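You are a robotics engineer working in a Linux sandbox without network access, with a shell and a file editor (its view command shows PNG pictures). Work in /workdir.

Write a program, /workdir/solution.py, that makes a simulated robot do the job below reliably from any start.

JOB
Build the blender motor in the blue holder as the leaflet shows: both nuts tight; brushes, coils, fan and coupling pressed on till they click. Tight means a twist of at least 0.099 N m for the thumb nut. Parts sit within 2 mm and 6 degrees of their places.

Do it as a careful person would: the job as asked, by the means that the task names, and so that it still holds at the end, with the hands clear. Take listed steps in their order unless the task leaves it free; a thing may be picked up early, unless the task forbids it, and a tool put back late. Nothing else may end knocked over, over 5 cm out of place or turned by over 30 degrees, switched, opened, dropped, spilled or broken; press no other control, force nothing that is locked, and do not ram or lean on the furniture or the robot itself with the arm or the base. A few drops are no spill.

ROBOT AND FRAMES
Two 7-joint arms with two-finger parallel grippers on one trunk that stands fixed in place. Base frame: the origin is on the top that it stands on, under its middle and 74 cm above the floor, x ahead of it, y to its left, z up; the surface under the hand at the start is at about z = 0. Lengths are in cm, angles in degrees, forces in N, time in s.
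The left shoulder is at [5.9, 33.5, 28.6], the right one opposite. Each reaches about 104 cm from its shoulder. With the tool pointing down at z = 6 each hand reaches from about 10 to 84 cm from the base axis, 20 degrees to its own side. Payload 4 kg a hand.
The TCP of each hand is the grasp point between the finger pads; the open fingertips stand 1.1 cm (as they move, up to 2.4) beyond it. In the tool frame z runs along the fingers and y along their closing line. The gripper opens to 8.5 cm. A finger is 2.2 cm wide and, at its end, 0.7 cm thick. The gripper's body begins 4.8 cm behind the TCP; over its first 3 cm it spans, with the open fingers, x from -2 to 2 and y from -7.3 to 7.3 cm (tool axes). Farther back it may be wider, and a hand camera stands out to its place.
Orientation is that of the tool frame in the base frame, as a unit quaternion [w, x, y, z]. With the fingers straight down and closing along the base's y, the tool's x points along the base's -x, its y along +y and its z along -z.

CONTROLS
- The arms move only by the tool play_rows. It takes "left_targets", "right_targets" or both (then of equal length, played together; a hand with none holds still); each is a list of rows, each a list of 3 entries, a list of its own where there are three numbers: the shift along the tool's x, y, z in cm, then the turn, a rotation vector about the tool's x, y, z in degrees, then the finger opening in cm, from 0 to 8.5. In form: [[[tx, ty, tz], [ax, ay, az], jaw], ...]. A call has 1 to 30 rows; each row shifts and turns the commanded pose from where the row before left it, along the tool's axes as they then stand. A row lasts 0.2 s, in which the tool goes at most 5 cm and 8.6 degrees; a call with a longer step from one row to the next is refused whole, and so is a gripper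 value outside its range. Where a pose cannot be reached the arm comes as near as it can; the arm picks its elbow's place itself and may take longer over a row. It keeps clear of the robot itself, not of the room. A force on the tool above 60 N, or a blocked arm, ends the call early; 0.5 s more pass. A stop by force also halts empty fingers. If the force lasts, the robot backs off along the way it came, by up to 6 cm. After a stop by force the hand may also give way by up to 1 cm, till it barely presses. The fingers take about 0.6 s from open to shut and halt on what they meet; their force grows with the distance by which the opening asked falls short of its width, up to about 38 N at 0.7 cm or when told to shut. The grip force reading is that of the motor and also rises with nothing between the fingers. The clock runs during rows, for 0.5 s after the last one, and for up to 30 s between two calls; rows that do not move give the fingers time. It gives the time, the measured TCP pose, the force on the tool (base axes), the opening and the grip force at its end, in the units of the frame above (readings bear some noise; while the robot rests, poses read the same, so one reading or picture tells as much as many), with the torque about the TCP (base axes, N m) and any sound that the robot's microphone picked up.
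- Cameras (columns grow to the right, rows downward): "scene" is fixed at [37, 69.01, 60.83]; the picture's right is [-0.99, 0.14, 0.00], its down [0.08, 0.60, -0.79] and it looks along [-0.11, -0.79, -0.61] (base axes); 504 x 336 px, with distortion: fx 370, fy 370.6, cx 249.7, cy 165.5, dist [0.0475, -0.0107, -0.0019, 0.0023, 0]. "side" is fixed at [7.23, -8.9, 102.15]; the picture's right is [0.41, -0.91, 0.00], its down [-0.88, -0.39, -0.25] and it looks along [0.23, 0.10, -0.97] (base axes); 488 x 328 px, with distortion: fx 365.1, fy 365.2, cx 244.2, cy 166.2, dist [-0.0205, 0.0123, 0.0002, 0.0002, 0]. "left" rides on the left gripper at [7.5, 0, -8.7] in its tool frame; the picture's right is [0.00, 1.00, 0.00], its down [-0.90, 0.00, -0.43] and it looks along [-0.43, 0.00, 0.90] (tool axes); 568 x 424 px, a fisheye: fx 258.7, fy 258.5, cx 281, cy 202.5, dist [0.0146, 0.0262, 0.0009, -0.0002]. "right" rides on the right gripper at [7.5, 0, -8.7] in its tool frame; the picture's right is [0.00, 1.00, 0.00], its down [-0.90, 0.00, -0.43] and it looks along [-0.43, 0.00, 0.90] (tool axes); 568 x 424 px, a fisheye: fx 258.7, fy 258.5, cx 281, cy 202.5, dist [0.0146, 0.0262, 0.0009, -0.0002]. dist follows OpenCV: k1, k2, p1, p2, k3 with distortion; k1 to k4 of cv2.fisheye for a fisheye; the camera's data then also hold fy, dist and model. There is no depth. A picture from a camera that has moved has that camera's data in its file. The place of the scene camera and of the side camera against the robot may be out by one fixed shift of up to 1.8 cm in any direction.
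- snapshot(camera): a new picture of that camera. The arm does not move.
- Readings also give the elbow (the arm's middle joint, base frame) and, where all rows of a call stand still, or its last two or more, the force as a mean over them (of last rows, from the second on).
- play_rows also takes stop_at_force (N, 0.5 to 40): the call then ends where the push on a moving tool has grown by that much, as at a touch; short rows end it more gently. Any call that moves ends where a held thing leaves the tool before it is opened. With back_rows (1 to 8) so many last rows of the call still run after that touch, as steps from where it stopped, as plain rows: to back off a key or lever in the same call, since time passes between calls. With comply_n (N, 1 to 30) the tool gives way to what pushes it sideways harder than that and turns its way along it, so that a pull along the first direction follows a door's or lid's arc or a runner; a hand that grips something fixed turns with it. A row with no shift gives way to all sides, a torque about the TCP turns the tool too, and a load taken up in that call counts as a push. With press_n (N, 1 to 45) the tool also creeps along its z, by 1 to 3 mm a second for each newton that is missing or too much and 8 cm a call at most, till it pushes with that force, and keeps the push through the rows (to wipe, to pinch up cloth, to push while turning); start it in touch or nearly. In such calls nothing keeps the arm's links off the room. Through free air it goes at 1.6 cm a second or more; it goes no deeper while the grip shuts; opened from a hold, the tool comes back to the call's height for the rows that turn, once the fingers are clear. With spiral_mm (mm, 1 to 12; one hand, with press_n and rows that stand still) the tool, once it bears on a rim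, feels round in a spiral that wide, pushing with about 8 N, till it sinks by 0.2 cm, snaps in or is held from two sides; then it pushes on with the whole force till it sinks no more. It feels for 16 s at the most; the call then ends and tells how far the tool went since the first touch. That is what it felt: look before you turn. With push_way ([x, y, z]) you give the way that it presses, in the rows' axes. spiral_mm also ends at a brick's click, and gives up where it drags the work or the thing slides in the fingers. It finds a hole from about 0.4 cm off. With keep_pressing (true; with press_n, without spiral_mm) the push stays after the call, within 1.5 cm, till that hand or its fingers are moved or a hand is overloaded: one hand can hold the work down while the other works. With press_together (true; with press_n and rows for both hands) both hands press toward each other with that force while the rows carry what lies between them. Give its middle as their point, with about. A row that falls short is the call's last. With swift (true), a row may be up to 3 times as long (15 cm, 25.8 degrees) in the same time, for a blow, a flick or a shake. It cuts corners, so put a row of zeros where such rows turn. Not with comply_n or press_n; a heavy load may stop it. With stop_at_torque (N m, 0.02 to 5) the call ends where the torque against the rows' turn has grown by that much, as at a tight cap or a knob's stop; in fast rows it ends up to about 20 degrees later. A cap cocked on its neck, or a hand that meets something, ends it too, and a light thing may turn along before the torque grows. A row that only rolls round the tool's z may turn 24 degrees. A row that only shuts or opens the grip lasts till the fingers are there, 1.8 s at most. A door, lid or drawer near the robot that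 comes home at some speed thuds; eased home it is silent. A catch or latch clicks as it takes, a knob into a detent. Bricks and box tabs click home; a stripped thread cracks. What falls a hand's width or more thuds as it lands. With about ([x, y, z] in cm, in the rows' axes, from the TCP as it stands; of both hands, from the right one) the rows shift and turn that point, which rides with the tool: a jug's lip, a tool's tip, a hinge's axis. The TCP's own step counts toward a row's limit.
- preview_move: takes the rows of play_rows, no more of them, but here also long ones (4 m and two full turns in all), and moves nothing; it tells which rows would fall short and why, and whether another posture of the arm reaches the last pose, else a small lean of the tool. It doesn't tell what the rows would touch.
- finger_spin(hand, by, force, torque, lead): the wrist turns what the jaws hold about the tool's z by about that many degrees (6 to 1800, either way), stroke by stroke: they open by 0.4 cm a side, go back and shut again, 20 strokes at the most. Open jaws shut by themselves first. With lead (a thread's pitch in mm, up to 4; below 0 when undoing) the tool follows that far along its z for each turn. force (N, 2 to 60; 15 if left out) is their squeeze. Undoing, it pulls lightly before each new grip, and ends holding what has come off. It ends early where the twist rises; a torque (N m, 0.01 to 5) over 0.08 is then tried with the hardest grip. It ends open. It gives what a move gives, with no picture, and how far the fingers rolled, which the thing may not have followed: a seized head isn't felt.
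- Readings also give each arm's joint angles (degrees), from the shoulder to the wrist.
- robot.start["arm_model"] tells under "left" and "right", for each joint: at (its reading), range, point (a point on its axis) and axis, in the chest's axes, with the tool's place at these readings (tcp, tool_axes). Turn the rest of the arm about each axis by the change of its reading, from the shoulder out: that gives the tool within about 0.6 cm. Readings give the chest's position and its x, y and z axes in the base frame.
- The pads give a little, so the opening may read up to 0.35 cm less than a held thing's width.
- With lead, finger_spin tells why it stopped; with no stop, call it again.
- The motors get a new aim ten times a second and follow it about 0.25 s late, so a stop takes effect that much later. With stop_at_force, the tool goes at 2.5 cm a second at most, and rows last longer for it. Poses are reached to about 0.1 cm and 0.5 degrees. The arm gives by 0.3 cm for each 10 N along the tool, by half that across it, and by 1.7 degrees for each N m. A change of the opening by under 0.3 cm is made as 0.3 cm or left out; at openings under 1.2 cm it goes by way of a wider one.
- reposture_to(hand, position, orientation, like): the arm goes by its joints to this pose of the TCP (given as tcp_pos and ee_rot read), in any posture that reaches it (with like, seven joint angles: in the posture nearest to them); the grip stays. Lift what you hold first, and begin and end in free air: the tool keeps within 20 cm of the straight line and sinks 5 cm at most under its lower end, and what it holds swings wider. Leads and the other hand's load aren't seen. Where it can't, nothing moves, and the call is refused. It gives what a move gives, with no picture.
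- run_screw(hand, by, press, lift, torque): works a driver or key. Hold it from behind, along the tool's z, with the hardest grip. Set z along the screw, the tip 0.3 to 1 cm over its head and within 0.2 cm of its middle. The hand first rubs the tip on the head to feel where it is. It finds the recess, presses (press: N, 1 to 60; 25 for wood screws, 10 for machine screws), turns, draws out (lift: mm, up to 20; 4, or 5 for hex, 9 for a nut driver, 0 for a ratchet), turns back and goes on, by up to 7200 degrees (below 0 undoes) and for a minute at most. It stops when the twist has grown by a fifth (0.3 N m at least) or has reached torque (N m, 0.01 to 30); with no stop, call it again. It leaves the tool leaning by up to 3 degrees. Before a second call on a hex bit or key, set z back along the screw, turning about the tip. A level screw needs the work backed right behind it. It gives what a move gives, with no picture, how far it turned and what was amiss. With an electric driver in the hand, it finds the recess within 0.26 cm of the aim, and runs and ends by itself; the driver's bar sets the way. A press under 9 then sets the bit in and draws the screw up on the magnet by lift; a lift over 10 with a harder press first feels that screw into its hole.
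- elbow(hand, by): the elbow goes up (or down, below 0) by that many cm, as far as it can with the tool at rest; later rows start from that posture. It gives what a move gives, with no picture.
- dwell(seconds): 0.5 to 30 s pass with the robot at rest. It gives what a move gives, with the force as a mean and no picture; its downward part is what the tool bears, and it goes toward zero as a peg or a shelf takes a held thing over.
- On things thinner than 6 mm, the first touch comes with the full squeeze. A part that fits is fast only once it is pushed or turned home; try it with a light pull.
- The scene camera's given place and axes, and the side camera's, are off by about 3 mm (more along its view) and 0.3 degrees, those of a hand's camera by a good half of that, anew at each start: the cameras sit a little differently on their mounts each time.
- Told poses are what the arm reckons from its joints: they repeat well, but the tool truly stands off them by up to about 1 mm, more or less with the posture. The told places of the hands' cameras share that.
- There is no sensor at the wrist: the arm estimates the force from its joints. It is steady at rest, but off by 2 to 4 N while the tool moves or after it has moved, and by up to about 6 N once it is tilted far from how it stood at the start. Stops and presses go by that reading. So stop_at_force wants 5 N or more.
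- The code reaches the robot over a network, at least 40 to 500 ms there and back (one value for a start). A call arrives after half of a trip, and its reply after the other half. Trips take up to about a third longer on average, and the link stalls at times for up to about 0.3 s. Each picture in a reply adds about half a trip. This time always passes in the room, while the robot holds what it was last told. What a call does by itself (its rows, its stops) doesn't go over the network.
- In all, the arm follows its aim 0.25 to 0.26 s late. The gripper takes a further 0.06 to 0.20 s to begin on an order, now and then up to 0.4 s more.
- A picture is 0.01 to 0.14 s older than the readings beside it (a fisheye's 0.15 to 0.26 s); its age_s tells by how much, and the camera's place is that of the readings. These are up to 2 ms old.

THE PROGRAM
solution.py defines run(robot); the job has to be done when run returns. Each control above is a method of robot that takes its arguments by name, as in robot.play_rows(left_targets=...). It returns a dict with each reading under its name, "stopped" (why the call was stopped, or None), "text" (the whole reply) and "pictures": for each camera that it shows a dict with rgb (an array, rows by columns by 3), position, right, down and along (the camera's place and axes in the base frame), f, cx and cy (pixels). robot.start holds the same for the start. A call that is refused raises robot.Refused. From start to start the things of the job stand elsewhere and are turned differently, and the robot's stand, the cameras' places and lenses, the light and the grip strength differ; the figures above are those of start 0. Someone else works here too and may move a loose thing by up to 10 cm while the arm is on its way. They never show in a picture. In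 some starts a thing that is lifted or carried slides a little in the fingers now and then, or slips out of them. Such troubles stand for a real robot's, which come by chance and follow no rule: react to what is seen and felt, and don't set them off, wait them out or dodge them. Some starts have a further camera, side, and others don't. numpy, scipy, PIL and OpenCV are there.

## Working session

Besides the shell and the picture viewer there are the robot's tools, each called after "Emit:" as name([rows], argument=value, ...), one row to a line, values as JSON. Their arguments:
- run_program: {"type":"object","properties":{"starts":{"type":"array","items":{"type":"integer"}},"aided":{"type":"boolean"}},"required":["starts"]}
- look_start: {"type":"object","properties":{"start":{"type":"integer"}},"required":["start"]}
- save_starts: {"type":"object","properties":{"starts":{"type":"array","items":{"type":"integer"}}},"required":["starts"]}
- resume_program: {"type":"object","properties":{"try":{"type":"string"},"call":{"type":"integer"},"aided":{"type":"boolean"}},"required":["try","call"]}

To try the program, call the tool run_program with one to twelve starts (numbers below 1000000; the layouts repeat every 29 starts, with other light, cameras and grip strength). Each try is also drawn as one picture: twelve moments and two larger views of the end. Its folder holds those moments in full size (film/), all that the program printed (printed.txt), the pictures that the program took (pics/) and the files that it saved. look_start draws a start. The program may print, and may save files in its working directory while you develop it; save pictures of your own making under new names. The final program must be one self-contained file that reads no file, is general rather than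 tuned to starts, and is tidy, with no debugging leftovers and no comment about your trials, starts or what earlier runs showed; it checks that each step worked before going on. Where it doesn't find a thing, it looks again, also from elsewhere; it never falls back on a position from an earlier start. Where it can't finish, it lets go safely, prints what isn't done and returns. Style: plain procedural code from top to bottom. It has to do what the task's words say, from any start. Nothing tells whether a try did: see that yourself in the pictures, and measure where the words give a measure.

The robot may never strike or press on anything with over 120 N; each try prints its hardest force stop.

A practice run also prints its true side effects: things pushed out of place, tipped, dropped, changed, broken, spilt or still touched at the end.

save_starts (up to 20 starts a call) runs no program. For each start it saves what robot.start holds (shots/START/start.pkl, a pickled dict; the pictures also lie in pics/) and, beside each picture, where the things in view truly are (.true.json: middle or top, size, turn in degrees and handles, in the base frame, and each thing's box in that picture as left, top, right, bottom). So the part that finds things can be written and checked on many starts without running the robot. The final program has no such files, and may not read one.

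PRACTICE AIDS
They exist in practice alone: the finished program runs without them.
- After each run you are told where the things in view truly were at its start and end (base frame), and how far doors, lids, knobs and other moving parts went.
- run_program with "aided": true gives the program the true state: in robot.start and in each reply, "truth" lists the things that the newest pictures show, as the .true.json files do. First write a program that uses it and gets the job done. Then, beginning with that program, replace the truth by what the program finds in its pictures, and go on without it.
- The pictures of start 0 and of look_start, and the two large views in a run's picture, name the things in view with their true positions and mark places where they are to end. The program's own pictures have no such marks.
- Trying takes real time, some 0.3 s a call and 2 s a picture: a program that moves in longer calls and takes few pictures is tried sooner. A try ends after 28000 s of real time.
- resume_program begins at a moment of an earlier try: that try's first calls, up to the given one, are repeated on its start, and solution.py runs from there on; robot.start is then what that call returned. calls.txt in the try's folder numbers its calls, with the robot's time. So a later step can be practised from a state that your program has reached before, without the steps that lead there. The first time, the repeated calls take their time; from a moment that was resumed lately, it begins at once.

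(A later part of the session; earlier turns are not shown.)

```bash
cd /workdir/dev; cat m6_find.py m7_grasp.py
```

```text
# ---------------------------------------------------------------- finding things by their colours

# For each material the mean and the spread of: log brightness, red over green, blue over green.
COLOURS = np.array([
    [0, 0, 0, 9, 9, 9], [-1.6, 0, 0.03, 0.42, 0.1, 0.08], [-0.8, 0.18, -0.38, 0.45, 0.17, 0.13], [-0.95, 0.5, -0.3, 0.4, 0.2, 0.13],
    [-0.65, 0.5, 0.02, 0.4, 0.25, 0.05], [-0.8, 0.62, -0.18, 0.33, 0.22, 0.12], [-0.95, 0.38, -0.13, 0.25, 0.12, 0.05],
    [-1.0, 0.02, -0.04, 0.35, 0.08, 0.07], [-0.45, -0.01, 0.01, 0.35, 0.06, 0.04], [-0.15, 0, 0, 0.24, 0.035, 0.035],
    [-0.2, 0.02, -0.06, 0.27, 0.035, 0.035], [-0.65, -0.19, 0.25, 0.2, 0.05, 0.06], [-0.5, -0.47, 0.25, 0.24, 0.08, 0.06],
    [-0.72, -0.28, -0.17, 0.27, 0.07, 0.05]], np.float32)
MAT_COLOUR = np.float32([0.39, 0.55, 0.455])
BENCH = np.array([[-6, -62], [106, 62]])      # the part of the bench that is searched


def mat_colour(view):
    """The colour of the green mat in a view, which tells its exposure and its colour cast."""
    pixels = np.stack(np.meshgrid(np.arange(20, 548, 6), np.arange(4, 270, 6)), -1).reshape(-1, 2)
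    eye, ways, colours = view['pose'][:3, 3], rays(view, pixels), sample(view['image'], pixels)
    spots = eye + ways * eye[2] / np.maximum(-ways[:, 2:], 1e-3)
    green = (colours[:, 1] > 1.15 * colours[:, 0]) & (colours[:, 1] > 1.03 * colours[:, 2]) & (colours[:, 1] > 0.15)
    middle_of_bench = (np.abs(spots[:, :2] - [50, 0]) < [50, 30]).all(1)
    usable = green & middle_of_bench if (green & middle_of_bench).sum() > 40 else green
    return np.median(colours[usable], 0) if usable.any() else MAT_COLOUR


def suitability(view):
    """How well each pixel suits each material, from 0 to 1 for the likeliest."""
    if 'suitability' not in view:
        red, green, blue = np.moveaxis(view['image'] * (MAT_COLOUR / mat_colour(view)), 2, 0)
        grey = (red + green + blue) / 3
        traits = np.stack([np.log(grey + 0.03), (red - green) / (grey + 0.1), (blue - green) / (grey + 0.1)], -1)
        odds = np.stack([(1 + (((traits - row[:3]) / row[3:]) ** 2).sum(-1) / 6) ** -2.25 / row[3:].prod() ** 0.5 for row in COLOURS])
        view['suitability'] = odds / odds.max(0)
    return view['suitability']


def cover(view, things, materials=range(14)):
    """The pixels that the things' prisms of these materials cover, with a small margin."""
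    mask = np.zeros(view['image'].shape[:2], np.uint8)
    for thing in things:
        for prism, rim in zip(thing['shape']['solids'], thing['shape']['rims']):
            pixels = project(view, apply(thing['pose'], rim))
            pixels = pixels[np.linalg.norm(pixels - view['centre'], axis=1) < 1.35 * view['focal'][0]]
            if prism[8] in materials and len(pixels):
                cv2.fillConvexPoly(mask, cv2.convexHull(np.rint(pixels).astype(np.int32)), 1)
    return cv2.dilate(mask, np.ones((3, 3), np.uint8)) > 0


def unblocked(view, things=()):
    """1 for the pixels that show neither the hand, nor these things, nor the picture's dark corners."""
    rows, columns = np.indices(view['image'].shape[:2])
    mask = (np.hypot(columns - view['centre'][0], rows - view['centre'][1]) < 1.05 * view['focal'][0]) & ~cover(view, view['hand'] + list(things))
    mask[[0, 1, -2, -1]] = False
    return mask.astype(np.float32)


def bench_grid(cell, height):
    xs, ys = (np.arange(low, high, cell, dtype=np.float32) for low, high in BENCH.T)
    return np.stack(np.meshgrid(xs, ys, [height], indexing='ij'), -1)[:, :, 0]


def mean_over_views(views, maps, points):
    """The mean of the maps' values at points. A map holds a weight in its last channel; nearer views count more."""
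    total = 0
    for view, values in zip(views, maps):
        seen = sample(values, project(view, points))
        weight = np.maximum(seen[..., -1:], 0) * np.minimum(45 ** 2 / ((points - view['pose'][:3, 3]) ** 2).sum(-1, keepdims=True), 1.5)
        total = total + np.concatenate([seen[..., :-1] * weight, weight], -1)
    return total[..., :-1] / (total[..., -1:] + 0.3)


def pattern(kind, lean):
    """What a fixture with its contents shows from above: groups of points, each with a height, a material and a weight."""
    random, groups = np.random.default_rng(0), []
    pieces = [(kind, lean, 1.0)] + [(name, shift(*place), 0.4 / len(CONTENTS[kind]) ** 0.5) for name, *place in CONTENTS[kind]]
    for name, pose, weight in pieces:
        tops = SHAPES[name]['faces'][SHAPES[name]['faces'][:, 5] > 0.5]
        tops = tops[random.permutation(len(tops))[:int(120 * weight)]]
        groups += [(point, material, weight / len(tops)) for point, material in zip(apply(pose, tops[:, :3]), tops[:, 6].astype(int))]
    half = SHAPES[kind]['half'] + 1.0
    border = apply(lean, outline(box(half[0], half[1], 0, 0, MAT)[0], half[0] / 8)[0])
    return groups + [(point, MAT, 1 / len(border)) for point in border]


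def find_fixture(kind, views):
    """The place on the bench where a fixture matches the views best, and how well its edges fit there."""
    cell, margin, lean = 0.6, 50, LEANING if kind == 'leaflet' else np.eye(4)
    points, layers = pattern(kind, lean), {}
    keys = [(round(point[2]) if point[2] < 3 else 3 * round(point[2] / 3), material) for point, material, _ in points]
    for material in {material for _, material in keys}:
        maps = [np.dstack([suitability(view)[material], view['unblocked']]) for view in views]
        for key in {key for key in keys if key[1] == material}:
            layers[key] = np.pad(mean_over_views(views, maps, bench_grid(cell, key[0]))[..., 0].astype(np.float32), margin)
    grid, best = bench_grid(cell, 0), (-1, None)
    for yaw in range(0, 360, 4):
        score, steps = 0, np.rint(apply(turn(Z, yaw), [point for point, _, _ in points]) / cell).astype(int) + margin
        for (i, j, _), key, (_, _, weight) in zip(steps, keys, points):
            score += weight * layers[key][i:i + grid.shape[0], j:j + grid.shape[1]]
        if score.max() > best[0]:
            best = score.max(), frame(grid.reshape(-1, 3)[score.argmax()]) @ turn(Z, yaw)
    pose, quality = fit(SHAPES[kind], best[1] @ lean, views, [0.4, 0.4, 0, 0, 0, 2], world['things'])
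    log('fixture', kind, best[0], best[1][:2, 3], heading(best[1][:3, 0]), '->', (pose @ inverse(lean))[:3, 3], heading(pose[:3, 0]), 'q', quality)  #dbg
    return pose, quality


def evidence(view, things):
    """For each material, by how much it explains each pixel better than the mat and the things do: from -1 to 1."""
    covers = np.array([cover(view, things, [material]) for material in range(len(COLOURS))])
    covers[MAT] = ~minimum_filter(covers.any(0), 9)
    return (suitability(view) - (suitability(view) * covers).max(0)) * view['unblocked']


def likely_spots(kinds, views):
    """The spots where the views show something of these kinds' colours that no known thing explains, the clearest first."""
    cell, things = 0.3, standing()
    materials = np.unique(np.concatenate([SHAPES[kind]['solids'][:, 8] for kind in kinds])).astype(int)
    maps = [np.dstack([evidence(view, things)[materials].max(0), view['unblocked']]) for view in views]
    grids = np.array([bench_grid(cell, height) for height in (0.6, 1.2, 1.9)])
    size = max(0.3, 0.3 * SHAPES[kinds[0]]['reach']) / cell
    layers = [mean_over_views(views, maps, grid)[..., 0] for grid in grids]
    scores = np.array([cv2.GaussianBlur(layer, (0, 0), size) - cv2.GaussianBlur(layer, (0, 0), 4 * size) for layer in layers])
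    peaks = (scores == maximum_filter(scores, (5, 7, 7))) & (scores > 0.3)
    spots, scores = grids[peaks], scores[peaks]
    free = np.all([gap(thing['shape'], apply(inverse(thing['pose']), spots)) > 0.3 for thing in things if thing['kind'] in BULKY], 0)
    return [spots[index] for index in np.argsort(-scores) if free[index]]


@lru_cache(None)
def facets(kind):
    """Some points on a part's faces, their materials, directions all round, and how much each point shows toward each of these."""
    shape, random = SHAPES[kind], np.random.default_rng(0)
    rows = shape['faces'][random.permutation(len(shape['faces']))[:240]]
    height, yaw = np.linspace(-0.99, 0.99, 100), 2.4 * np.arange(100)
    ways = np.column_stack([np.sqrt(1 - height ** 2) * np.cos(yaw), np.sqrt(1 - height ** 2) * np.sin(yaw), height])
    shown = np.array([np.maximum(rows[:, 3:6] @ way, 0) * ~hidden(rows[:, :3], 50 * way, [new_thing(kind, np.eye(4))]) for way in ways])
    return rows[:, :3].astype(np.float32), rows[:, 6].astype(int), ways, shown / shown.sum(1).mean()


def colour_match(kind, poses, views, maps):
    """How well the views' evidence speaks for a part at each of the poses: from about -1 to 1."""
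    (points, materials, ways, shown), total = facets(kind), 0
    spread = points @ poses[:, :3, :3].transpose(0, 2, 1) + poses[:, None, :3, 3]
    for view, values in zip(views, maps):
        toward_eye = ((view['pose'][:3, 3] - spread.mean(1))[:, None] @ poses[:, :3, :3])[:, 0]
        pixels = np.clip(np.rint(project(view, spread)), 0, np.array(values.shape[:0:-1]) - 1).astype(int)
        total += (values[materials, pixels[..., 1], pixels[..., 0]] * shown[(toward_eye @ ways.T).argmax(1)]).sum(1)
    return total / len(views)


def floor_height(spot):
    """The height of the bench, or of a tray's floor, under a spot."""
    floors = [thing for thing in world['things'] if 'tray' in thing['kind']]
    return 0.4 * any(gap(tray['shape'], apply(inverse(tray['pose']), spot) * [1, 1, 0] + 0.2 * Z) < 0 for tray in floors)


def best_match(kind, attitude, spot, views, maps, resting):
    """The pose near a spot at which a part's colours match best: resting in this attitude, or free and only about in it."""
    shape, random, floor = SHAPES[kind], np.random.default_rng(0), floor_height(spot)
    centres = spot + 0.3 * shape['reach'] * random.normal(size=(900, 3))
    turns = Rotation.from_rotvec(random.uniform(-np.pi, np.pi, (900, 1)) * Z)
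    for spread in (1, 0.7, 0.5, 0.35, 0.25, 0.15):
        poses = np.tile(np.eye(4), (len(centres), 1, 1))
        poses[:, :3, :3] = turns.as_matrix() @ attitude[:3, :3]
        poses[:, :3, 3] = centres - poses[:, :3, :3] @ shape['middle']
        if resting:
            poses[:, 2, 3] = floor - lowest(new_thing(kind, attitude))
        scores = colour_match(kind, poses, views, maps) + 0.25 * turns.apply(Z)[:, 2]
        parents = np.repeat(np.argsort(-scores)[:15], 20)
        noise = spread * random.normal(size=(300, 6)) * (np.arange(300) % 20 > 0)[:, None] * [1, 1, 1, not resting, not resting, 1]
        centres, turns = centres[parents] + 0.15 * shape['reach'] * noise[:, :3], Rotation.from_rotvec(0.3 * noise[:, 3:]) * turns[parents]
    return poses[scores.argmax()]


def at_rest(kind, pose):
    """The pose made level, and set on the floor, if it nearly is. A round part that does not stand is rolled till its y axis is level."""
    centre = frame(apply(pose, SHAPES[kind]['middle']))
    if kind in EITHER_WAY_UP and pose[2, 2] < 0:
        pose = centre @ turn(pose[:3, 0], 180) @ inverse(centre) @ pose
    up = pose[2, :3]
    if kind not in TWO_FOLD and abs(up[2]) < 0.97:
        pose = pose @ turn(Z, heading(up))
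    nearest = pose[:3, np.abs(pose[2, :3]).argmax()] * np.sign(pose[2, np.abs(pose[2, :3]).argmax()])
    if nearest[2] < 0.98:
        return pose
    pose = centre @ turn(unit(np.cross(nearest, Z)), angle(nearest, Z)) @ inverse(centre) @ pose
    drop = lowest(new_thing(kind, pose)) - floor_height(centre[:3, 3])
    return shift(z=-drop) @ pose if abs(drop) < 0.15 else pose


def recognise(kinds, spot, views, guess=None):
    """The part of one of these kinds that close views show at a spot, or None. A part that is guessed to be there is tried too."""
    things, best, part = standing(), 0.5, None
    if guess is not None:
        pose, quality = fit(guess['shape'], guess['pose'], views, usual_slack(guess), things)
        log('   ? guess', guess['kind'], quality)  #dbg
        if quality > SEEN:
            best, part = quality + 0.2, {**guess, 'pose': pose}
            part['dbg'] = 9, quality, best  #dbg
    maps = [evidence(view, things) for view in views]
    for view, values in zip(views, maps):
        eye, pixels = view['pose'][:3, 3], np.argwhere(view['unblocked'].T)
        pixels = pixels[np.linalg.norm(pixels - project(view, spot), axis=1) < 45]
        ways = rays(view, pixels)
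        behind = hidden(eye + ways * (eye[2] - spot[2]) / np.maximum(-ways[:, 2:], 0.1), eye, things)
        values[:, pixels[behind, 1], pixels[behind, 0]] = 0
    for kind, attitude, resting in product(kinds, ATTITUDES, (True, False)):
        shape, pose = SHAPES[kind], best_match(kind, attitude, spot, views, maps, resting)
        pose, _ = fit(shape, pose, views, [0.15, 0.15, 0.05, 0, 0, 6] if resting else [0.1] * 3 + [4] * 3, things, 6)
        pose, quality = fit(shape, at_rest(kind, pose), views, [0.05, 0.05, 0, 0, 0, 2], things, 3)
        match = colour_match(kind, pose[None], views, maps)[0]
        score = 0.5 * min(match, 0.6) + quality - 0.5 * abs(clearance(new_thing(kind, pose), things)) - 0.05 * (not resting)
        log('   ?', kind, resting, np.round(pose[2, :3], 2), apply(pose, SHAPES[kind]['middle']), 'match', match, 'q', quality, score)  #dbg
        if score > best:
            best, part = score, new_thing(kind, pose)
            part['dbg'] = match, quality, score  #dbg
    if part is not None and guess is not None and part['kind'] == guess['kind'] and distance(part['pose'], guess['pose']) < 0.4:
        return {**guess, **part}
    return part


# ---------------------------------------------------------------- choosing a grip
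# A grip is the frame between two faces of a part, with y along the closing line; the width there; and half the faces' size.

def across(width, breadth, bottom, top, yaw=0):
    return turn(Z, yaw) @ shift(z=(bottom + top) / 2), width, breadth, (top - bottom) / 2


def end_to_end(length, radius):
    return shift(z=length / 2) @ turn(X, 90), length, radius, radius


# A part's first grip is the one to fit it with.
GRIPS = {
    'bearing': [across(2.1, 0, 0, 0.75), end_to_end(0.75, 0.7)],
    'long spacer': [across(1.14, 0, 0, 2.0), end_to_end(2.0, 0.4)],
    'short spacer': [across(1.12, 0, 0, 1.0), end_to_end(1.0, 0.4)],
    'stator': [across(4.7, 1.0, 1.4, 3.4), across(5.6, 0, 1.4, 3.4, 90)],
    'rotor': [across(0.8, 0, 7.9, 9.85), across(2.86, 0, 2.4, 5.1)],
    'plate': [across(5.7, 0, 0, 0.4), across(5.7, 0, 0, 0.4, 90)],
    'brush': [across(1.2, 0.7, 0.5, 1.58, 90), across(1.68, 0.4, 0.7, 1.5), end_to_end(1.58, 0.25)],
    'bridge': [across(5.6, 0.7, 1.4, 1.9), across(5.76, 0, 0.4, 1.9, 90)],
    'nut': [across(1.32, 0, 0.3, 1.4), end_to_end(1.4, 0.3)],
    'coil': [across(1.2, 0, 0.5, 2.08), end_to_end(2.08, 0.18)],
    'fan': [across(4.4, 0, 0, 1.0)],
    'coupling': [across(2.0, 0, 0, 1.05), end_to_end(1.83, 0.6)],
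}
TILTS = sorted({wrap(quarter + sign * tilt) for quarter in (0, 90, 180, 270) for sign in (1, -1) for tilt in (0, 12, 22, 30, 38, 45)})
OFFSETS = (0, -0.2, 0.2, -0.45, 0.45, -0.75, 0.75)
PLAY = 0.9          # by how much the fingers stand wider than a part that they go round
BACK_OFF = 6.0      # how far from a part the hand begins its approach


def twins(kind):
    """The turns that leave a part looking the same."""
    return np.array([turn(Z, yaw) for yaw in range(0, 360, 180 if kind in TWO_FOLD else 30 if kind == 'fan' else 15)])


@lru_cache(None)
def holds(kind, number, tilt, offset):
    """The tool's poses in the part's frame, from a deep bite to a shallow one, each with the share of the faces that it covers."""
    centre, width, breadth, height = GRIPS[kind][number]
    sideways, up = np.meshgrid(np.linspace(-breadth, breadth, 5), np.linspace(-height, height, 15))
    points = apply(inverse(turn(Y, tilt) @ DOWN), np.column_stack([sideways.ravel(), 0 * up.ravel(), up.ravel()]))[:, [0, 2, 1]]
    options = []
    for bite in np.arange(min(points[:, 1].max(), 1.2) + 0.36, -0.8, -0.12):
        pad = np.array(box(1.1, 1.75, -1, 1, DARK, offset, bite - 1.75, radius=0.5))
        covered = np.clip(-prism_depths(pad, points) / 0.25, 0, 1).mean()
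        hold = centre @ turn(Y, tilt) @ DOWN @ shift(offset, 0, bite - fingertips(width))
        hand = hand_at(hold, width + 0.3)
        if covered > 0.25 and gap(hand['shape'], apply(inverse(hand['pose']), SHAPES[kind]['skin'])).min() > 0:
            options.append((hold, covered))
    return options


def approach(pose):
    return [pose @ shift(z=-BACK_OFF), pose]


def hand_fits(pose, widths, things):
    """Whether the fingers can get to this pose at the wider opening, and close there to the narrower one."""
    checks = ((0, widths[0]), (0, widths[1] + 0.2), (1, widths[1] + 0.2), (2.5, widths[1]), (BACK_OFF, widths[1]))
    return all(clearance(hand_at(pose @ shift(z=-back), width), things, 0.11) > 0.1 for back, width in checks)


def reachable(places, hold, most_lean):
    """Of a part's places, those where the tool, at this hold, points down and closes most nearly level; and how far it leans."""
    slopes = (places @ hold)[:, 2, :3]
    leans = np.degrees(np.arccos(np.clip(-slopes[:, 2], -1, 1)))
    usable = (leans < most_lean) & (np.abs(slopes[:, 1]) < 0.6)
    usable &= np.abs(slopes[:, 1]) < np.abs(slopes[usable, 1]).min(initial=1) + 0.1
    return places[usable], leans[usable].min(initial=np.inf)


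def best_stance(hand, places, options, widths, things, bound):
    """Of the places of a part, the cheapest for the hand to hold it at: its cost, the place and the deepest hold that fits."""
    stances = [best_posture(hand, approach(place @ options[0][0])) for place in places]
    best = bound, None, None
    for index in np.argsort([strain for strain, _ in stances]):
        (strain, joints), place = stances[index], places[index]
        if strain + 4 * (1 - options[0][1]) < best[0] and arm_clearance(hand, joints[-1]) > 1 and hand_fits(place @ options[-1][0], widths, things):
            depth = next(depth for depth, (hold, _) in enumerate(options) if hand_fits(place @ hold, widths, things))
            best = min(best, (strain + 4 * (1 - options[depth][1]), place, depth), key=lambda stance: stance[0])
    return best


def plan_move(part, goals, numbers, most_lean=61, offsets=OFFSETS, play=PLAY, skews=(0,)):
    """The best way to take the part from where it lies to one of the goals with one of the grips, or None.

    A skew is a turn that the closing fingers give to the part.
    """
    kind, things, centre, ways = part['kind'], standing(part), frame(middle(part)), []
    poses = np.concatenate([centre @ turn(Z, skew) @ inverse(centre) @ part['pose'] @ twins(kind) for skew in skews])
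    for number, tilt in product(numbers, TILTS) if len(goals) else ():
        direction, width = GRIPS[kind][number][0] @ turn(Y, tilt) @ DOWN, GRIPS[kind][number][1]
        (starts, first_lean), (ends, last_lean) = reachable(poses, direction, 61), reachable(np.array(goals), direction, most_lean)
        for offset in offsets if len(starts) and len(ends) else ():
            options = [(hold, covered) for hold, covered in holds(kind, number, tilt, offset)
                       if min(lowest(hand_at(places[0] @ hold, width)) for places in (starts, ends)) > 0.1]
            if options:
                ways.append((number + (first_lean + last_lean) / 12 + abs(offset), starts, ends, options, (width, width + play), (number, tilt, offset)))
    best, plan = 30.0, None
    for (cost, starts, ends, options, widths, dbg), hand in product(sorted(ways, key=lambda way: way[0]), HANDS):
        least = 4 * (1 - options[0][1])
        if cost + 2 * least < best:
            first, start, depth = best_stance(hand, starts, options, widths, things, best - cost - least)
            if start is not None:
                second, goal, shallower = best_stance(hand, ends, options[depth:], widths, things, best - cost - first)
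                if goal is not None:
                    best = cost + first + second
                    plan = {'hand': hand, 'twin': inverse(part['pose']) @ start, 'goal': goal, 'hold': options[depth + shallower][0], 'widths': widths}
                    plan['dbg'] = (best, *dbg, options[depth + shallower][1], play)  #dbg
    log('plan', kind, plan and (plan['hand'], np.array(plan['dbg']), 'to', plan['goal'][:3, 3].round(0), plan['goal'][2, :3].round(1)))  #dbg
    return plan


def easy_to_turn(part, place, things):
    """Whether a part that lies at this place can be reached with the tool leaning halfway toward its top."""
    toward_top = heading(place[:3, 2] if abs(place[2, 2]) < 0.5 else place[:3, 0])
    pose = frame(apply(place, part['shape']['middle'])) @ turn(Z, toward_top) @ turn(Y, 52) @ DOWN @ shift(z=-3.8)
    stances = [(hand, *best_posture(hand, approach(pose))) for hand in HANDS]
    return (any(strain < 2 and arm_clearance(hand, joints[0]) > 3 for hand, strain, joints in stances)
            and all(clearance(hand_at(there, 3), things) > 0.4 for there in approach(pose)))


def free_places(part, attitude):
    """Poses in an attitude on the bare mat, with much room round them and near both the part and the holder."""
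    spots, things = bench_grid(3, 1).reshape(-1, 3), standing(part)
    spots = spots[(np.abs(spots[:, :2] - [45, 0]) < [27, 40]).all(1)]
    room = np.min([gap(thing['shape'], apply(inverse(thing['pose']), spots)) - 4 * (thing['kind'] in BULKY) for thing in things], 0)
    detour = sum(np.linalg.norm(spots - middle(thing), axis=1) for thing in (part, world['holder']))
    costs, places = np.where(room > part['shape']['reach'] + 2, 0.15 * detour - np.minimum(room, 8), np.inf), []
    resting = frame(-apply(attitude, part['shape']['middle']) * [1, 1, 0] - Z * lowest({**part, 'pose': attitude})) @ attitude
    while len(places) < 36 and costs.min() < np.inf:
        spot = spots[costs.argmin()]
        turned = [shift(*spot[:2]) @ turn(Z, yaw) @ resting for yaw in range(0, 360, 30)]
        places += [place for place in turned if attitude[2, 2] > 0.5 or easy_to_turn(part, place, things)]
        costs[np.linalg.norm(spots - spot, axis=1) < 10] = np.inf
    return places


def upright_places(part):
    """Where a part can be stood upright: the rotor in its stand, the others on the mat."""
    if part['kind'] == 'rotor':
        return list(world['stand']['pose'] @ shift(*CONTENTS['stand'][0][1:]) @ twins('rotor'))
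    return free_places(part, np.eye(4))


def plan_regrip(part):
    """A move after which the part is easier to fit: stood upright, else turned toward that, else taken to where there is room."""
    numbers = range(len(GRIPS[part['kind']]))
    plan = plan_move(part, upright_places(part), numbers)
    if plan is None and part['pose'][2, 2] < -0.3:
        plan = plan_move(part, free_places(part, turn(Y, 90)) + free_places(part, turn(Y, -90)), numbers)
        plan = plan or plan_move(part, free_places(part, turn(Y, 115)) + free_places(part, turn(Y, -115)), numbers)
    if plan is None:
        places = free_places(part, max(ATTITUDES + [turn(Y, -90), turn(X, -90)], key=lambda attitude: attitude[2, :3] @ part['pose'][2, :3]))
        plan = plan_move(part, places, numbers) or plan_move(part, places, numbers, play=0.4, skews=(0, 8, -8, 16, -16))
    return plan
```

```bash
cd /workdir/dev; cat m8_look.py d_log.py; cat br.sh lg.sh; for s in 1 7 13 2; do echo "--- $s"; grep -n -E "TROUBLE|refused|forget" ../runs/030_start$s/log.txt | cut -c1-160 | head -60; done
```

```text
# ---------------------------------------------------------------- looking for things

# Two sets of stations from which to survey the bench: ahead, aside, height, and the tool's tilt and turn.
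STATIONS = [[(20, 22, 36, 0, 0), (36, 14, 36, 0, 0), (54, 22, 36, 0, 0), (70, 14, 36, 25, 0)],
            [(20, 38, 34, 0, 90), (24, 12, 30, 0, 180), (44, 34, 32, 0, 90), (44, 4, 30, 0, 180), (64, 30, 32, 15, 90), (72, 6, 30, 30, 0)]]
SEEN = 0.38         # the share of a thing's edges that must match for it to count as seen


def survey(stations):
    """Views of the whole bench, first the left hand's and then the right hand's."""
    views = []
    for hand in HANDS:
        set_jaw(hand, 8.5)
        for ahead, aside, height, tilt, yaw in stations:
            with suppress(Trouble):
                travel(hand, [shift(ahead, aside * SIDE[hand], height) @ turn(Y, -tilt) @ turn(Z, 180 - yaw * SIDE[hand]) @ DOWN])
            views.append(look(hand))
    return views


def refit(thing, views, slack, reach=8):
    """Corrects a thing's pose if its edges show in the views. Returns whether they do."""
    pose, quality = fit(thing['shape'], thing['pose'], views, slack, standing(thing), reach)
    log('fit', thing['kind'], [v['id'] for v in views], pose[:3, 3], 'moved', (pose - thing['pose'])[:3, 3], rotation_between(thing['pose'], pose), 'q', quality)  #dbg
    if quality > SEEN:
        for part in world['things'] if thing['kind'] == 'holder' else ():
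            if 'place' in part:
                part['pose'] = pose @ part['place']
        thing['pose'] = pose
    return quality > SEEN


def usual_slack(part):
    return [0.15, 0.15, 0, 0, 0, 4] if np.abs(part['pose'][2, :3]).max() > 0.999 else [0.15] * 3 + [3] * 3


def find_fixtures(views):
    """Finds the leaflet, the trays, the stand and the holder, and the parts that stand in them."""
    for kind in CONTENTS:
        pose, quality = find_fixture(kind, views)
        world[kind] = new_thing(kind, pose)
        world['things'].append(world[kind])
        if kind == 'leaflet':
            foot = pose @ inverse(LEANING)
            for view in views:
                view['unblocked'] = unblocked(view, [world[kind]])
            world['things'].append(new_thing('backdrop', frame(foot[:3, 3]) @ turn(Z, 90 * round(heading(foot[:3, 0]) / 90))))
        for name, *place in CONTENTS[kind]:
            part = new_thing(name, pose @ shift(*place))
            world['things' if refit(part, views, [0.2, 0.2, 0, 0, 0, 3 * (name in TWO_FOLD)], 4) else 'lost'].append(part)


def vantage(spot, depths):
    """A hand, and three poses of it from which its camera sees a spot closely and from different sides."""
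    options, things = [], standing()
    for hand, depth, yaw, tilt in product(HANDS, depths, range(0, 360, 30), (0, 20, -20, 35)):
        poses = [frame(spot) @ turn(Z, yaw) @ turn(Y, tilt) @ DOWN @ frame(-world['mount'][hand][:3, 3] - depth * np.array(way))
                 for way in ((-0.4, 0.5, 1), (0.15, 0, 1.1), (-0.4, -0.5, 1))]
        strain, joints = best_posture(hand, poses)
        options.append((strain + 0.4 * depth + 0.05 * abs(tilt), hand, poses, joints))
    best = 99, None, []
    for cost, hand, poses, joints in sorted(options, key=lambda option: option[0]):
        if cost >= best[0]:
            break
        cost += 4 * sum(hidden(spot[None] + 0.5 * Z, (pose @ world['mount'][hand])[:3, 3], things)[0] for pose in poses)
        if cost < best[0] and all(clearance(hand_at(pose, 8.5), things) > 1.2 and arm_clearance(hand, angles) > 1 for pose, angles in zip(poses, joints)):
            best = cost, hand, poses
    log('vantage', spot, best[:2])  #dbg
    return best[1:]


def views_of(spot, depths=(15, 20, 26, 33)):
    """Views of a spot from different sides, as far as a hand gets there."""
    (hand, poses), views = vantage(spot, depths), []
    for index in range(len(poses)):
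        with suppress(Trouble):
            set_jaw(hand, 8.5)
            travel(hand, poses[index:])
            views.append(look(hand))
    for thing in standing():
        if thing['kind'] not in BULKY and 'place' not in thing and gap(thing['shape'], apply(inverse(thing['pose']), spot)) < 3:
            refit(thing, views, [0.15, 0.15, 0, 0, 0, 0.5], 6)
    return views


def two_views(hand):
    """Views from a little to the side, if there is room, and from where the tool stands."""
    here, views = world['aim'][hand], []
    for back, side in product((0, 3, 6, 9), (4, -4)):
        behind, aside = here @ shift(z=-back), here @ shift(0, side, -back)
        if best_posture(hand, [here, aside])[0] < np.inf and line_is_clear(hand, behind, aside, 0.5, 0.5):
            way = [behind] if back else []
            for pose in way + [aside]:
                glide(hand, pose)
            views.append(look(hand))
            for pose in way + [here]:
                glide(hand, pose)
            break
    return views + [look(hand)]


def all_in_place(views, *but):
    """Whether the loose parts that should show well in the views do. Those that don't are forgotten."""
    gone = []
    for part in loose(*but):
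        shape, pose, others = part['shape'], part['pose'], standing(part)
        near = [view for view in views if distance(view['pose'], pose) < 30
                and not hidden(shape['skin'][::9] @ pose[:3, :3].T + pose[:3, 3], view['pose'][:3, 3], others + view['hand']).mean() > 0.4
                and in_picture(view, middle(part))]
        if near:
            quality = fit(shape, pose, near, usual_slack(part), others, 5)[1]
            log('   present?', part['kind'], middle(part), len(near), quality)  #dbg
            if quality < SEEN:
                gone.append(part)
    for part in gone:
        forget(part)
    return not gone


def missing():
    """The kinds of which a part is not accounted for."""
    return list(Counter(step[0] for step in STEPS) - Counter(thing['kind'] for thing in world['things']))


def inspect(spot, views, guess=None):
    """Notes the missing part that close views show at a spot, if they show one."""
    log_inspect(missing(), spot, views)  #dbg
    part = recognise(missing(), spot, views, guess) if views else None
    log('inspect', spot, part and (part['kind'], middle(part), part['pose'][2, :3], np.array(part['dbg'])))  #dbg
    if part is not None:
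        world['things'].append(part)


def follow_up(views, centre=0 * Z, radius=np.inf):
    """Inspects the spots round a centre where the views show something like a missing part."""
    visited = []
    for kind in missing() if views else ():
        for spot in [spot for spot in likely_spots([kind], views) if np.linalg.norm(spot - centre) < radius][:6]:
            if kind in missing() and all(np.linalg.norm(spot - other) > 1.2 for other in visited):
                visited.append(spot)
                inspect(spot, views_of(spot))


def search_near():
    """Looks for each lost part where it was last seen, and round there."""
    while world['lost']:
        part = world['lost'].pop()
        spot = middle(part) if clearance(part, standing()) < 0.5 else middle(part) * [1, 1, 0] + Z
        if part['kind'] in missing():
            inspect(spot, views_of(spot), part)
        if part['kind'] in missing():
            follow_up(views_of(spot, (28, 33)), spot, 16)


def search_bench():
    for stations in STATIONS:
        if missing():
            follow_up(survey(stations))


import pickle, time, builtins
np.set_printoptions(precision=2, suppress=True, linewidth=200)
LOG = open('log.txt', 'w')
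VIEWS = []
def log(*a): builtins.print(*[round(float(x), 3) if isinstance(x, (float, np.floating)) else x for x in a], file=LOG, flush=True)
CALLS = [0]
def log_act(control, arguments, reply):
    CALLS[0] += 1
    LAST_TRUTH[0] = reply.get('truth', [])
    hand = arguments.get('hand') or ('left' if 'left_targets' in arguments else 'right')
    extra = {k: (np.round(v, 2).tolist() if isinstance(v, (list, float)) else v) for k, v in arguments.items() if not k.endswith('_targets') and k not in ('hand', 'position', 'orientation', 'like')}
    rows = arguments.get(hand + '_targets', [])
    notes = [l for l in reply['text'].split('\n') if l and 'joints allow' not in l and not l.startswith('stops so far') and not any(l.startswith(k) for k in ('clock', 'left_', 'right_', 'chest'))]
    log('   .', CALLS[0], 't%.0f' % reply['clock'], control[:4], hand[0], len(rows), extra or '', np.array(reply[hand + '_tcp_pos']), 'F', np.round(reply[hand + '_ft_force'], 0), 'w', reply[hand + '_gripper_width'], reply[hand + '_finger_force'],
        np.round(reply[hand + '_joint angles']).astype(int) if control == 'reposture_to' else '', reply['stopped'] or '', ' | '.join(notes))
def log_view(hand, view):
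    CALLS[0] += 1
    view['id'] = len(VIEWS)
    VIEWS.append(view['id'])
    v = {k: view[k] for k in ('pose', 'focal', 'centre', 'dist', 'tool', 'id')}
    v['rgb'] = (view['image'] * 255).round().astype(np.uint8); v['opening'] = opening(hand); v['side'] = hand
    v['things'] = [(t['kind'], t['pose']) for t in world['things']]
    with open('views.pkl', 'ab') as f: pickle.dump(v, f)
    log('   . view', view['id'], hand)
def things_from_truth(T):
    names = {'wound stator': 'stator', 'wound rotor': 'rotor', 'brush plate': 'plate', 'bridge bracket': 'bridge', 'shaft bearing': 'bearing', 'long spacer': 'long spacer', 'short spacer': 'short spacer', 'thumb nut': 'nut', 'carbon brush': 'brush', 'choke coil': 'coil'}
    out = []
    for t in T:
        k = names[t['name']]
        pose = frame(t['centre']) @ turn(Z, t['yaw']) @ turn(Y, t['tilt']) @ frame(-SHAPES[k]['middle'])
        if t['tilt'] == 0: pose[2, 3] = t['foot_top_z'][0]
        out.append(new_thing(k, pose))
    return out


def save(kind, place):
    d = {k: v for k, v in world.items() if k not in ('robot', 'reading')}
    shapes = [(t, t.pop('shape')) for t in world['things'] + world['lost']]
    pickle.dump((d, kind, place, len(VIEWS)), open('world%d.pkl' % CALLS[0], 'wb'))
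    for t, shape in shapes: t['shape'] = shape


def restore(robot, fn):
    d, kind, place, _ = pickle.load(open(fn, 'rb'))
    world.update(d, robot=robot, reading=robot.start)
    for t in world['things'] + world['lost']: t['shape'] = SHAPES[t['kind']]
    CALLS[0] = int(fn.split('world')[-1][:-4])
    return kind, place


def log_inspect(kinds, spot, views):
    with open('inspect.pkl', 'ab') as f: pickle.dump((kinds, spot, [v['id'] for v in views], [(t['kind'], t['pose']) for t in standing()]), f)


def true_of(part, T):
    T = [t for t in T if part['kind'].split()[-1] in t['name']]
    return min(T, key=lambda t: np.linalg.norm(t['centre'] - middle(part))) if T else None


def log_truth(part):
    t = true_of(part, LAST_TRUTH[0])
    u = [u for u in LAST_TRUTH[0] if u['name'] == {'brush': 'brush plate', 'coil': 'bridge bracket'}.get(part['kind'], 'wound stator') and t and np.linalg.norm(np.subtract(u['centre'], t['centre'])[:2]) < 4]
    if t: log('truth', t['name'], 'off', t['centre'] - middle(part), 'tilt', t['tilt'], 'yaw', t['yaw'], 'z', t['foot_top_z'], *(('| host', np.subtract(t['centre'], u[0]['centre']) @ world['holder']['pose'][:3, :3], 'tilt', u[0]['tilt'], u[0]['foot_top_z']) if u else ()))


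def log_grip(hand, view, pose, quality):
    part, axes = world['held'][hand], view['tool'][:3, :3]
    old = view['tool'] @ part['in hand']; m = part['shape']['middle']
    wide, q = fit(part['shape'], old, [view], [0.25, 0.03, 0.25, 0.3, 4, 0.3], standing(), 12, axes)
    t = true_of(part, LAST_TRUTH[0])
    log('grip', part['kind'], view['id'], 'moved', (apply(pose, m) - apply(old, m)) @ axes, 'q', quality, '| wide', (apply(wide, m) - apply(old, m)) @ axes, (old[:3, :3] @ rotation_between(old, wide)) @ axes, 'q', q,
        *(('| true', (t['centre'] - apply(old, m)) @ axes, t['tilt']) if t else ()))


LAST_TRUTH = [[]]


def log_seat(part, views, place):
    name = {'brush': 'plate', 'coil': 'bridge'}.get(part['kind'])
    for seat in [t for t in world['things'] if t['kind'] == name and 'place' in t and place[2, 3] > 5]:
        H = world['holder']['pose']
        pose, q = fit(seat['shape'], seat['pose'], views, [0.08, 0.08, 0.01, 3 if name == 'plate' else 0.2, 0.2, 1], standing(seat), 6, H[:3, :3])
        spot = apply(inverse(seat['pose']) @ H, place[:3, 3] + 0.5 * Z)
        t = true_of(seat, LAST_TRUTH[0])
        log('seat', name, (apply(pose, spot) - apply(seat['pose'], spot)) @ H[:3, :3], (seat['pose'][:3, :3] @ rotation_between(seat['pose'], pose)) @ H[:3, :3], 'q', q, *(('true', (t['centre'] - middle(seat)) @ H[:3, :3], t['tilt']) if t else ()), 'tool x', views[-1]['tool'][:3, 0] @ H[:3, :3])
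#!/bin/bash
grep -v '\. view' ../runs/$1/log.txt | sed -n "/step $2/,\$p" | grep -E "press_n|^pressed|TROUBLE|^left|heard|^seat|host|=== step|60 N|blocked" | sed "s/, 'push_way': \[[^]]*\]//; s/play . 6//; s/  */ /g; s/the commanded.*//; s/truth carbon brush/   T/; s/truth choke coil/   T/; s/\[ /[/g; s/ \]/]/g" | cut -c1-${4:-135} | head -${3:-40}
#!/bin/bash
# lg.sh run width from-pattern lines
d=$(ls -d /workdir/runs/${1} /workdir/runs/${1}_* 2>/dev/null | head -1); grep -v '\. view' $d/log.txt | sed -n "/${3:-.}/,\$p" | awk '!/^   \./ || /TOUCH|stopped|spiral|heard/' | grep -v 'present?\|   ?\|calibrate' | sed 's/the commanded pose.*got//; s/the commanded pose is now the measured one//; s/stopped in row//; s/(\(left\|right\) hand)//; s/the force on the tool changed by as much as was asked/TOUCH/; s/array(//g; s/np.float64//; s/.push_way.: \[[^]]*\]//; s/  */ /g; s/\[ /[/g; s/ \]/]/g; s/-0\. /0 /g; s/0\. /0 /g' | head -${4:-60} | cut -c1-${2:-200}
--- 1
299:forget long spacer [22.22  5.65  1.4 ]
300:TROUBLE the long spacer is not where it was
--- 7
1965:TROUBLE the coil did not go in
2095:TROUBLE the coil did not go in
2225:TROUBLE the coil did not go in
2355:TROUBLE the coil did not go in
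2485:TROUBLE the coil did not go in
2615:TROUBLE the coil did not go in
2745:TROUBLE the coil did not go in
2875:TROUBLE the coil did not go in
--- 13
1717:TROUBLE the coil did not go in
2066:forget coupling [55.09  9.96 13.57]
2099:TROUBLE there is no way to take the coupling
2106:TROUBLE there is no way to take the coupling
2113:TROUBLE there is no way to take the coupling
2120:TROUBLE there is no way to take the coupling
2127:TROUBLE there is no way to take the coupling
2134:TROUBLE there is no way to take the coupling
2141:TROUBLE there is no way to take the coupling
2148:TROUBLE there is no way to take the coupling
2155:TROUBLE there is no way to take the coupling
2162:TROUBLE there is no way to take the coupling
2169:TROUBLE there is no way to take the coupling
2176:TROUBLE there is no way to take the coupling
2183:TROUBLE there is no way to take the coupling
2190:TROUBLE there is no way to take the coupling
2197:TROUBLE there is no way to take the coupling
2204:TROUBLE there is no way to take the coupling
2211:TROUBLE there is no way to take the coupling
2218:TROUBLE there is no way to take the coupling
2225:TROUBLE there is no way to take the coupling
2232:TROUBLE there is no way to take the coupling
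2239:TROUBLE there is no way to take the coupling
2246:TROUBLE there is no way to take the coupling
2253:TROUBLE there is no way to take the coupling
2260:TROUBLE there is no way to take the coupling
--- 2
882:forget brush [54.15 23.2  10.79]
883:TROUBLE the brush slipped out
1950:TROUBLE the coil did not go in
2051:forget coil [33.32  5.29 17.94]
2052:TROUBLE the coil slipped out
```

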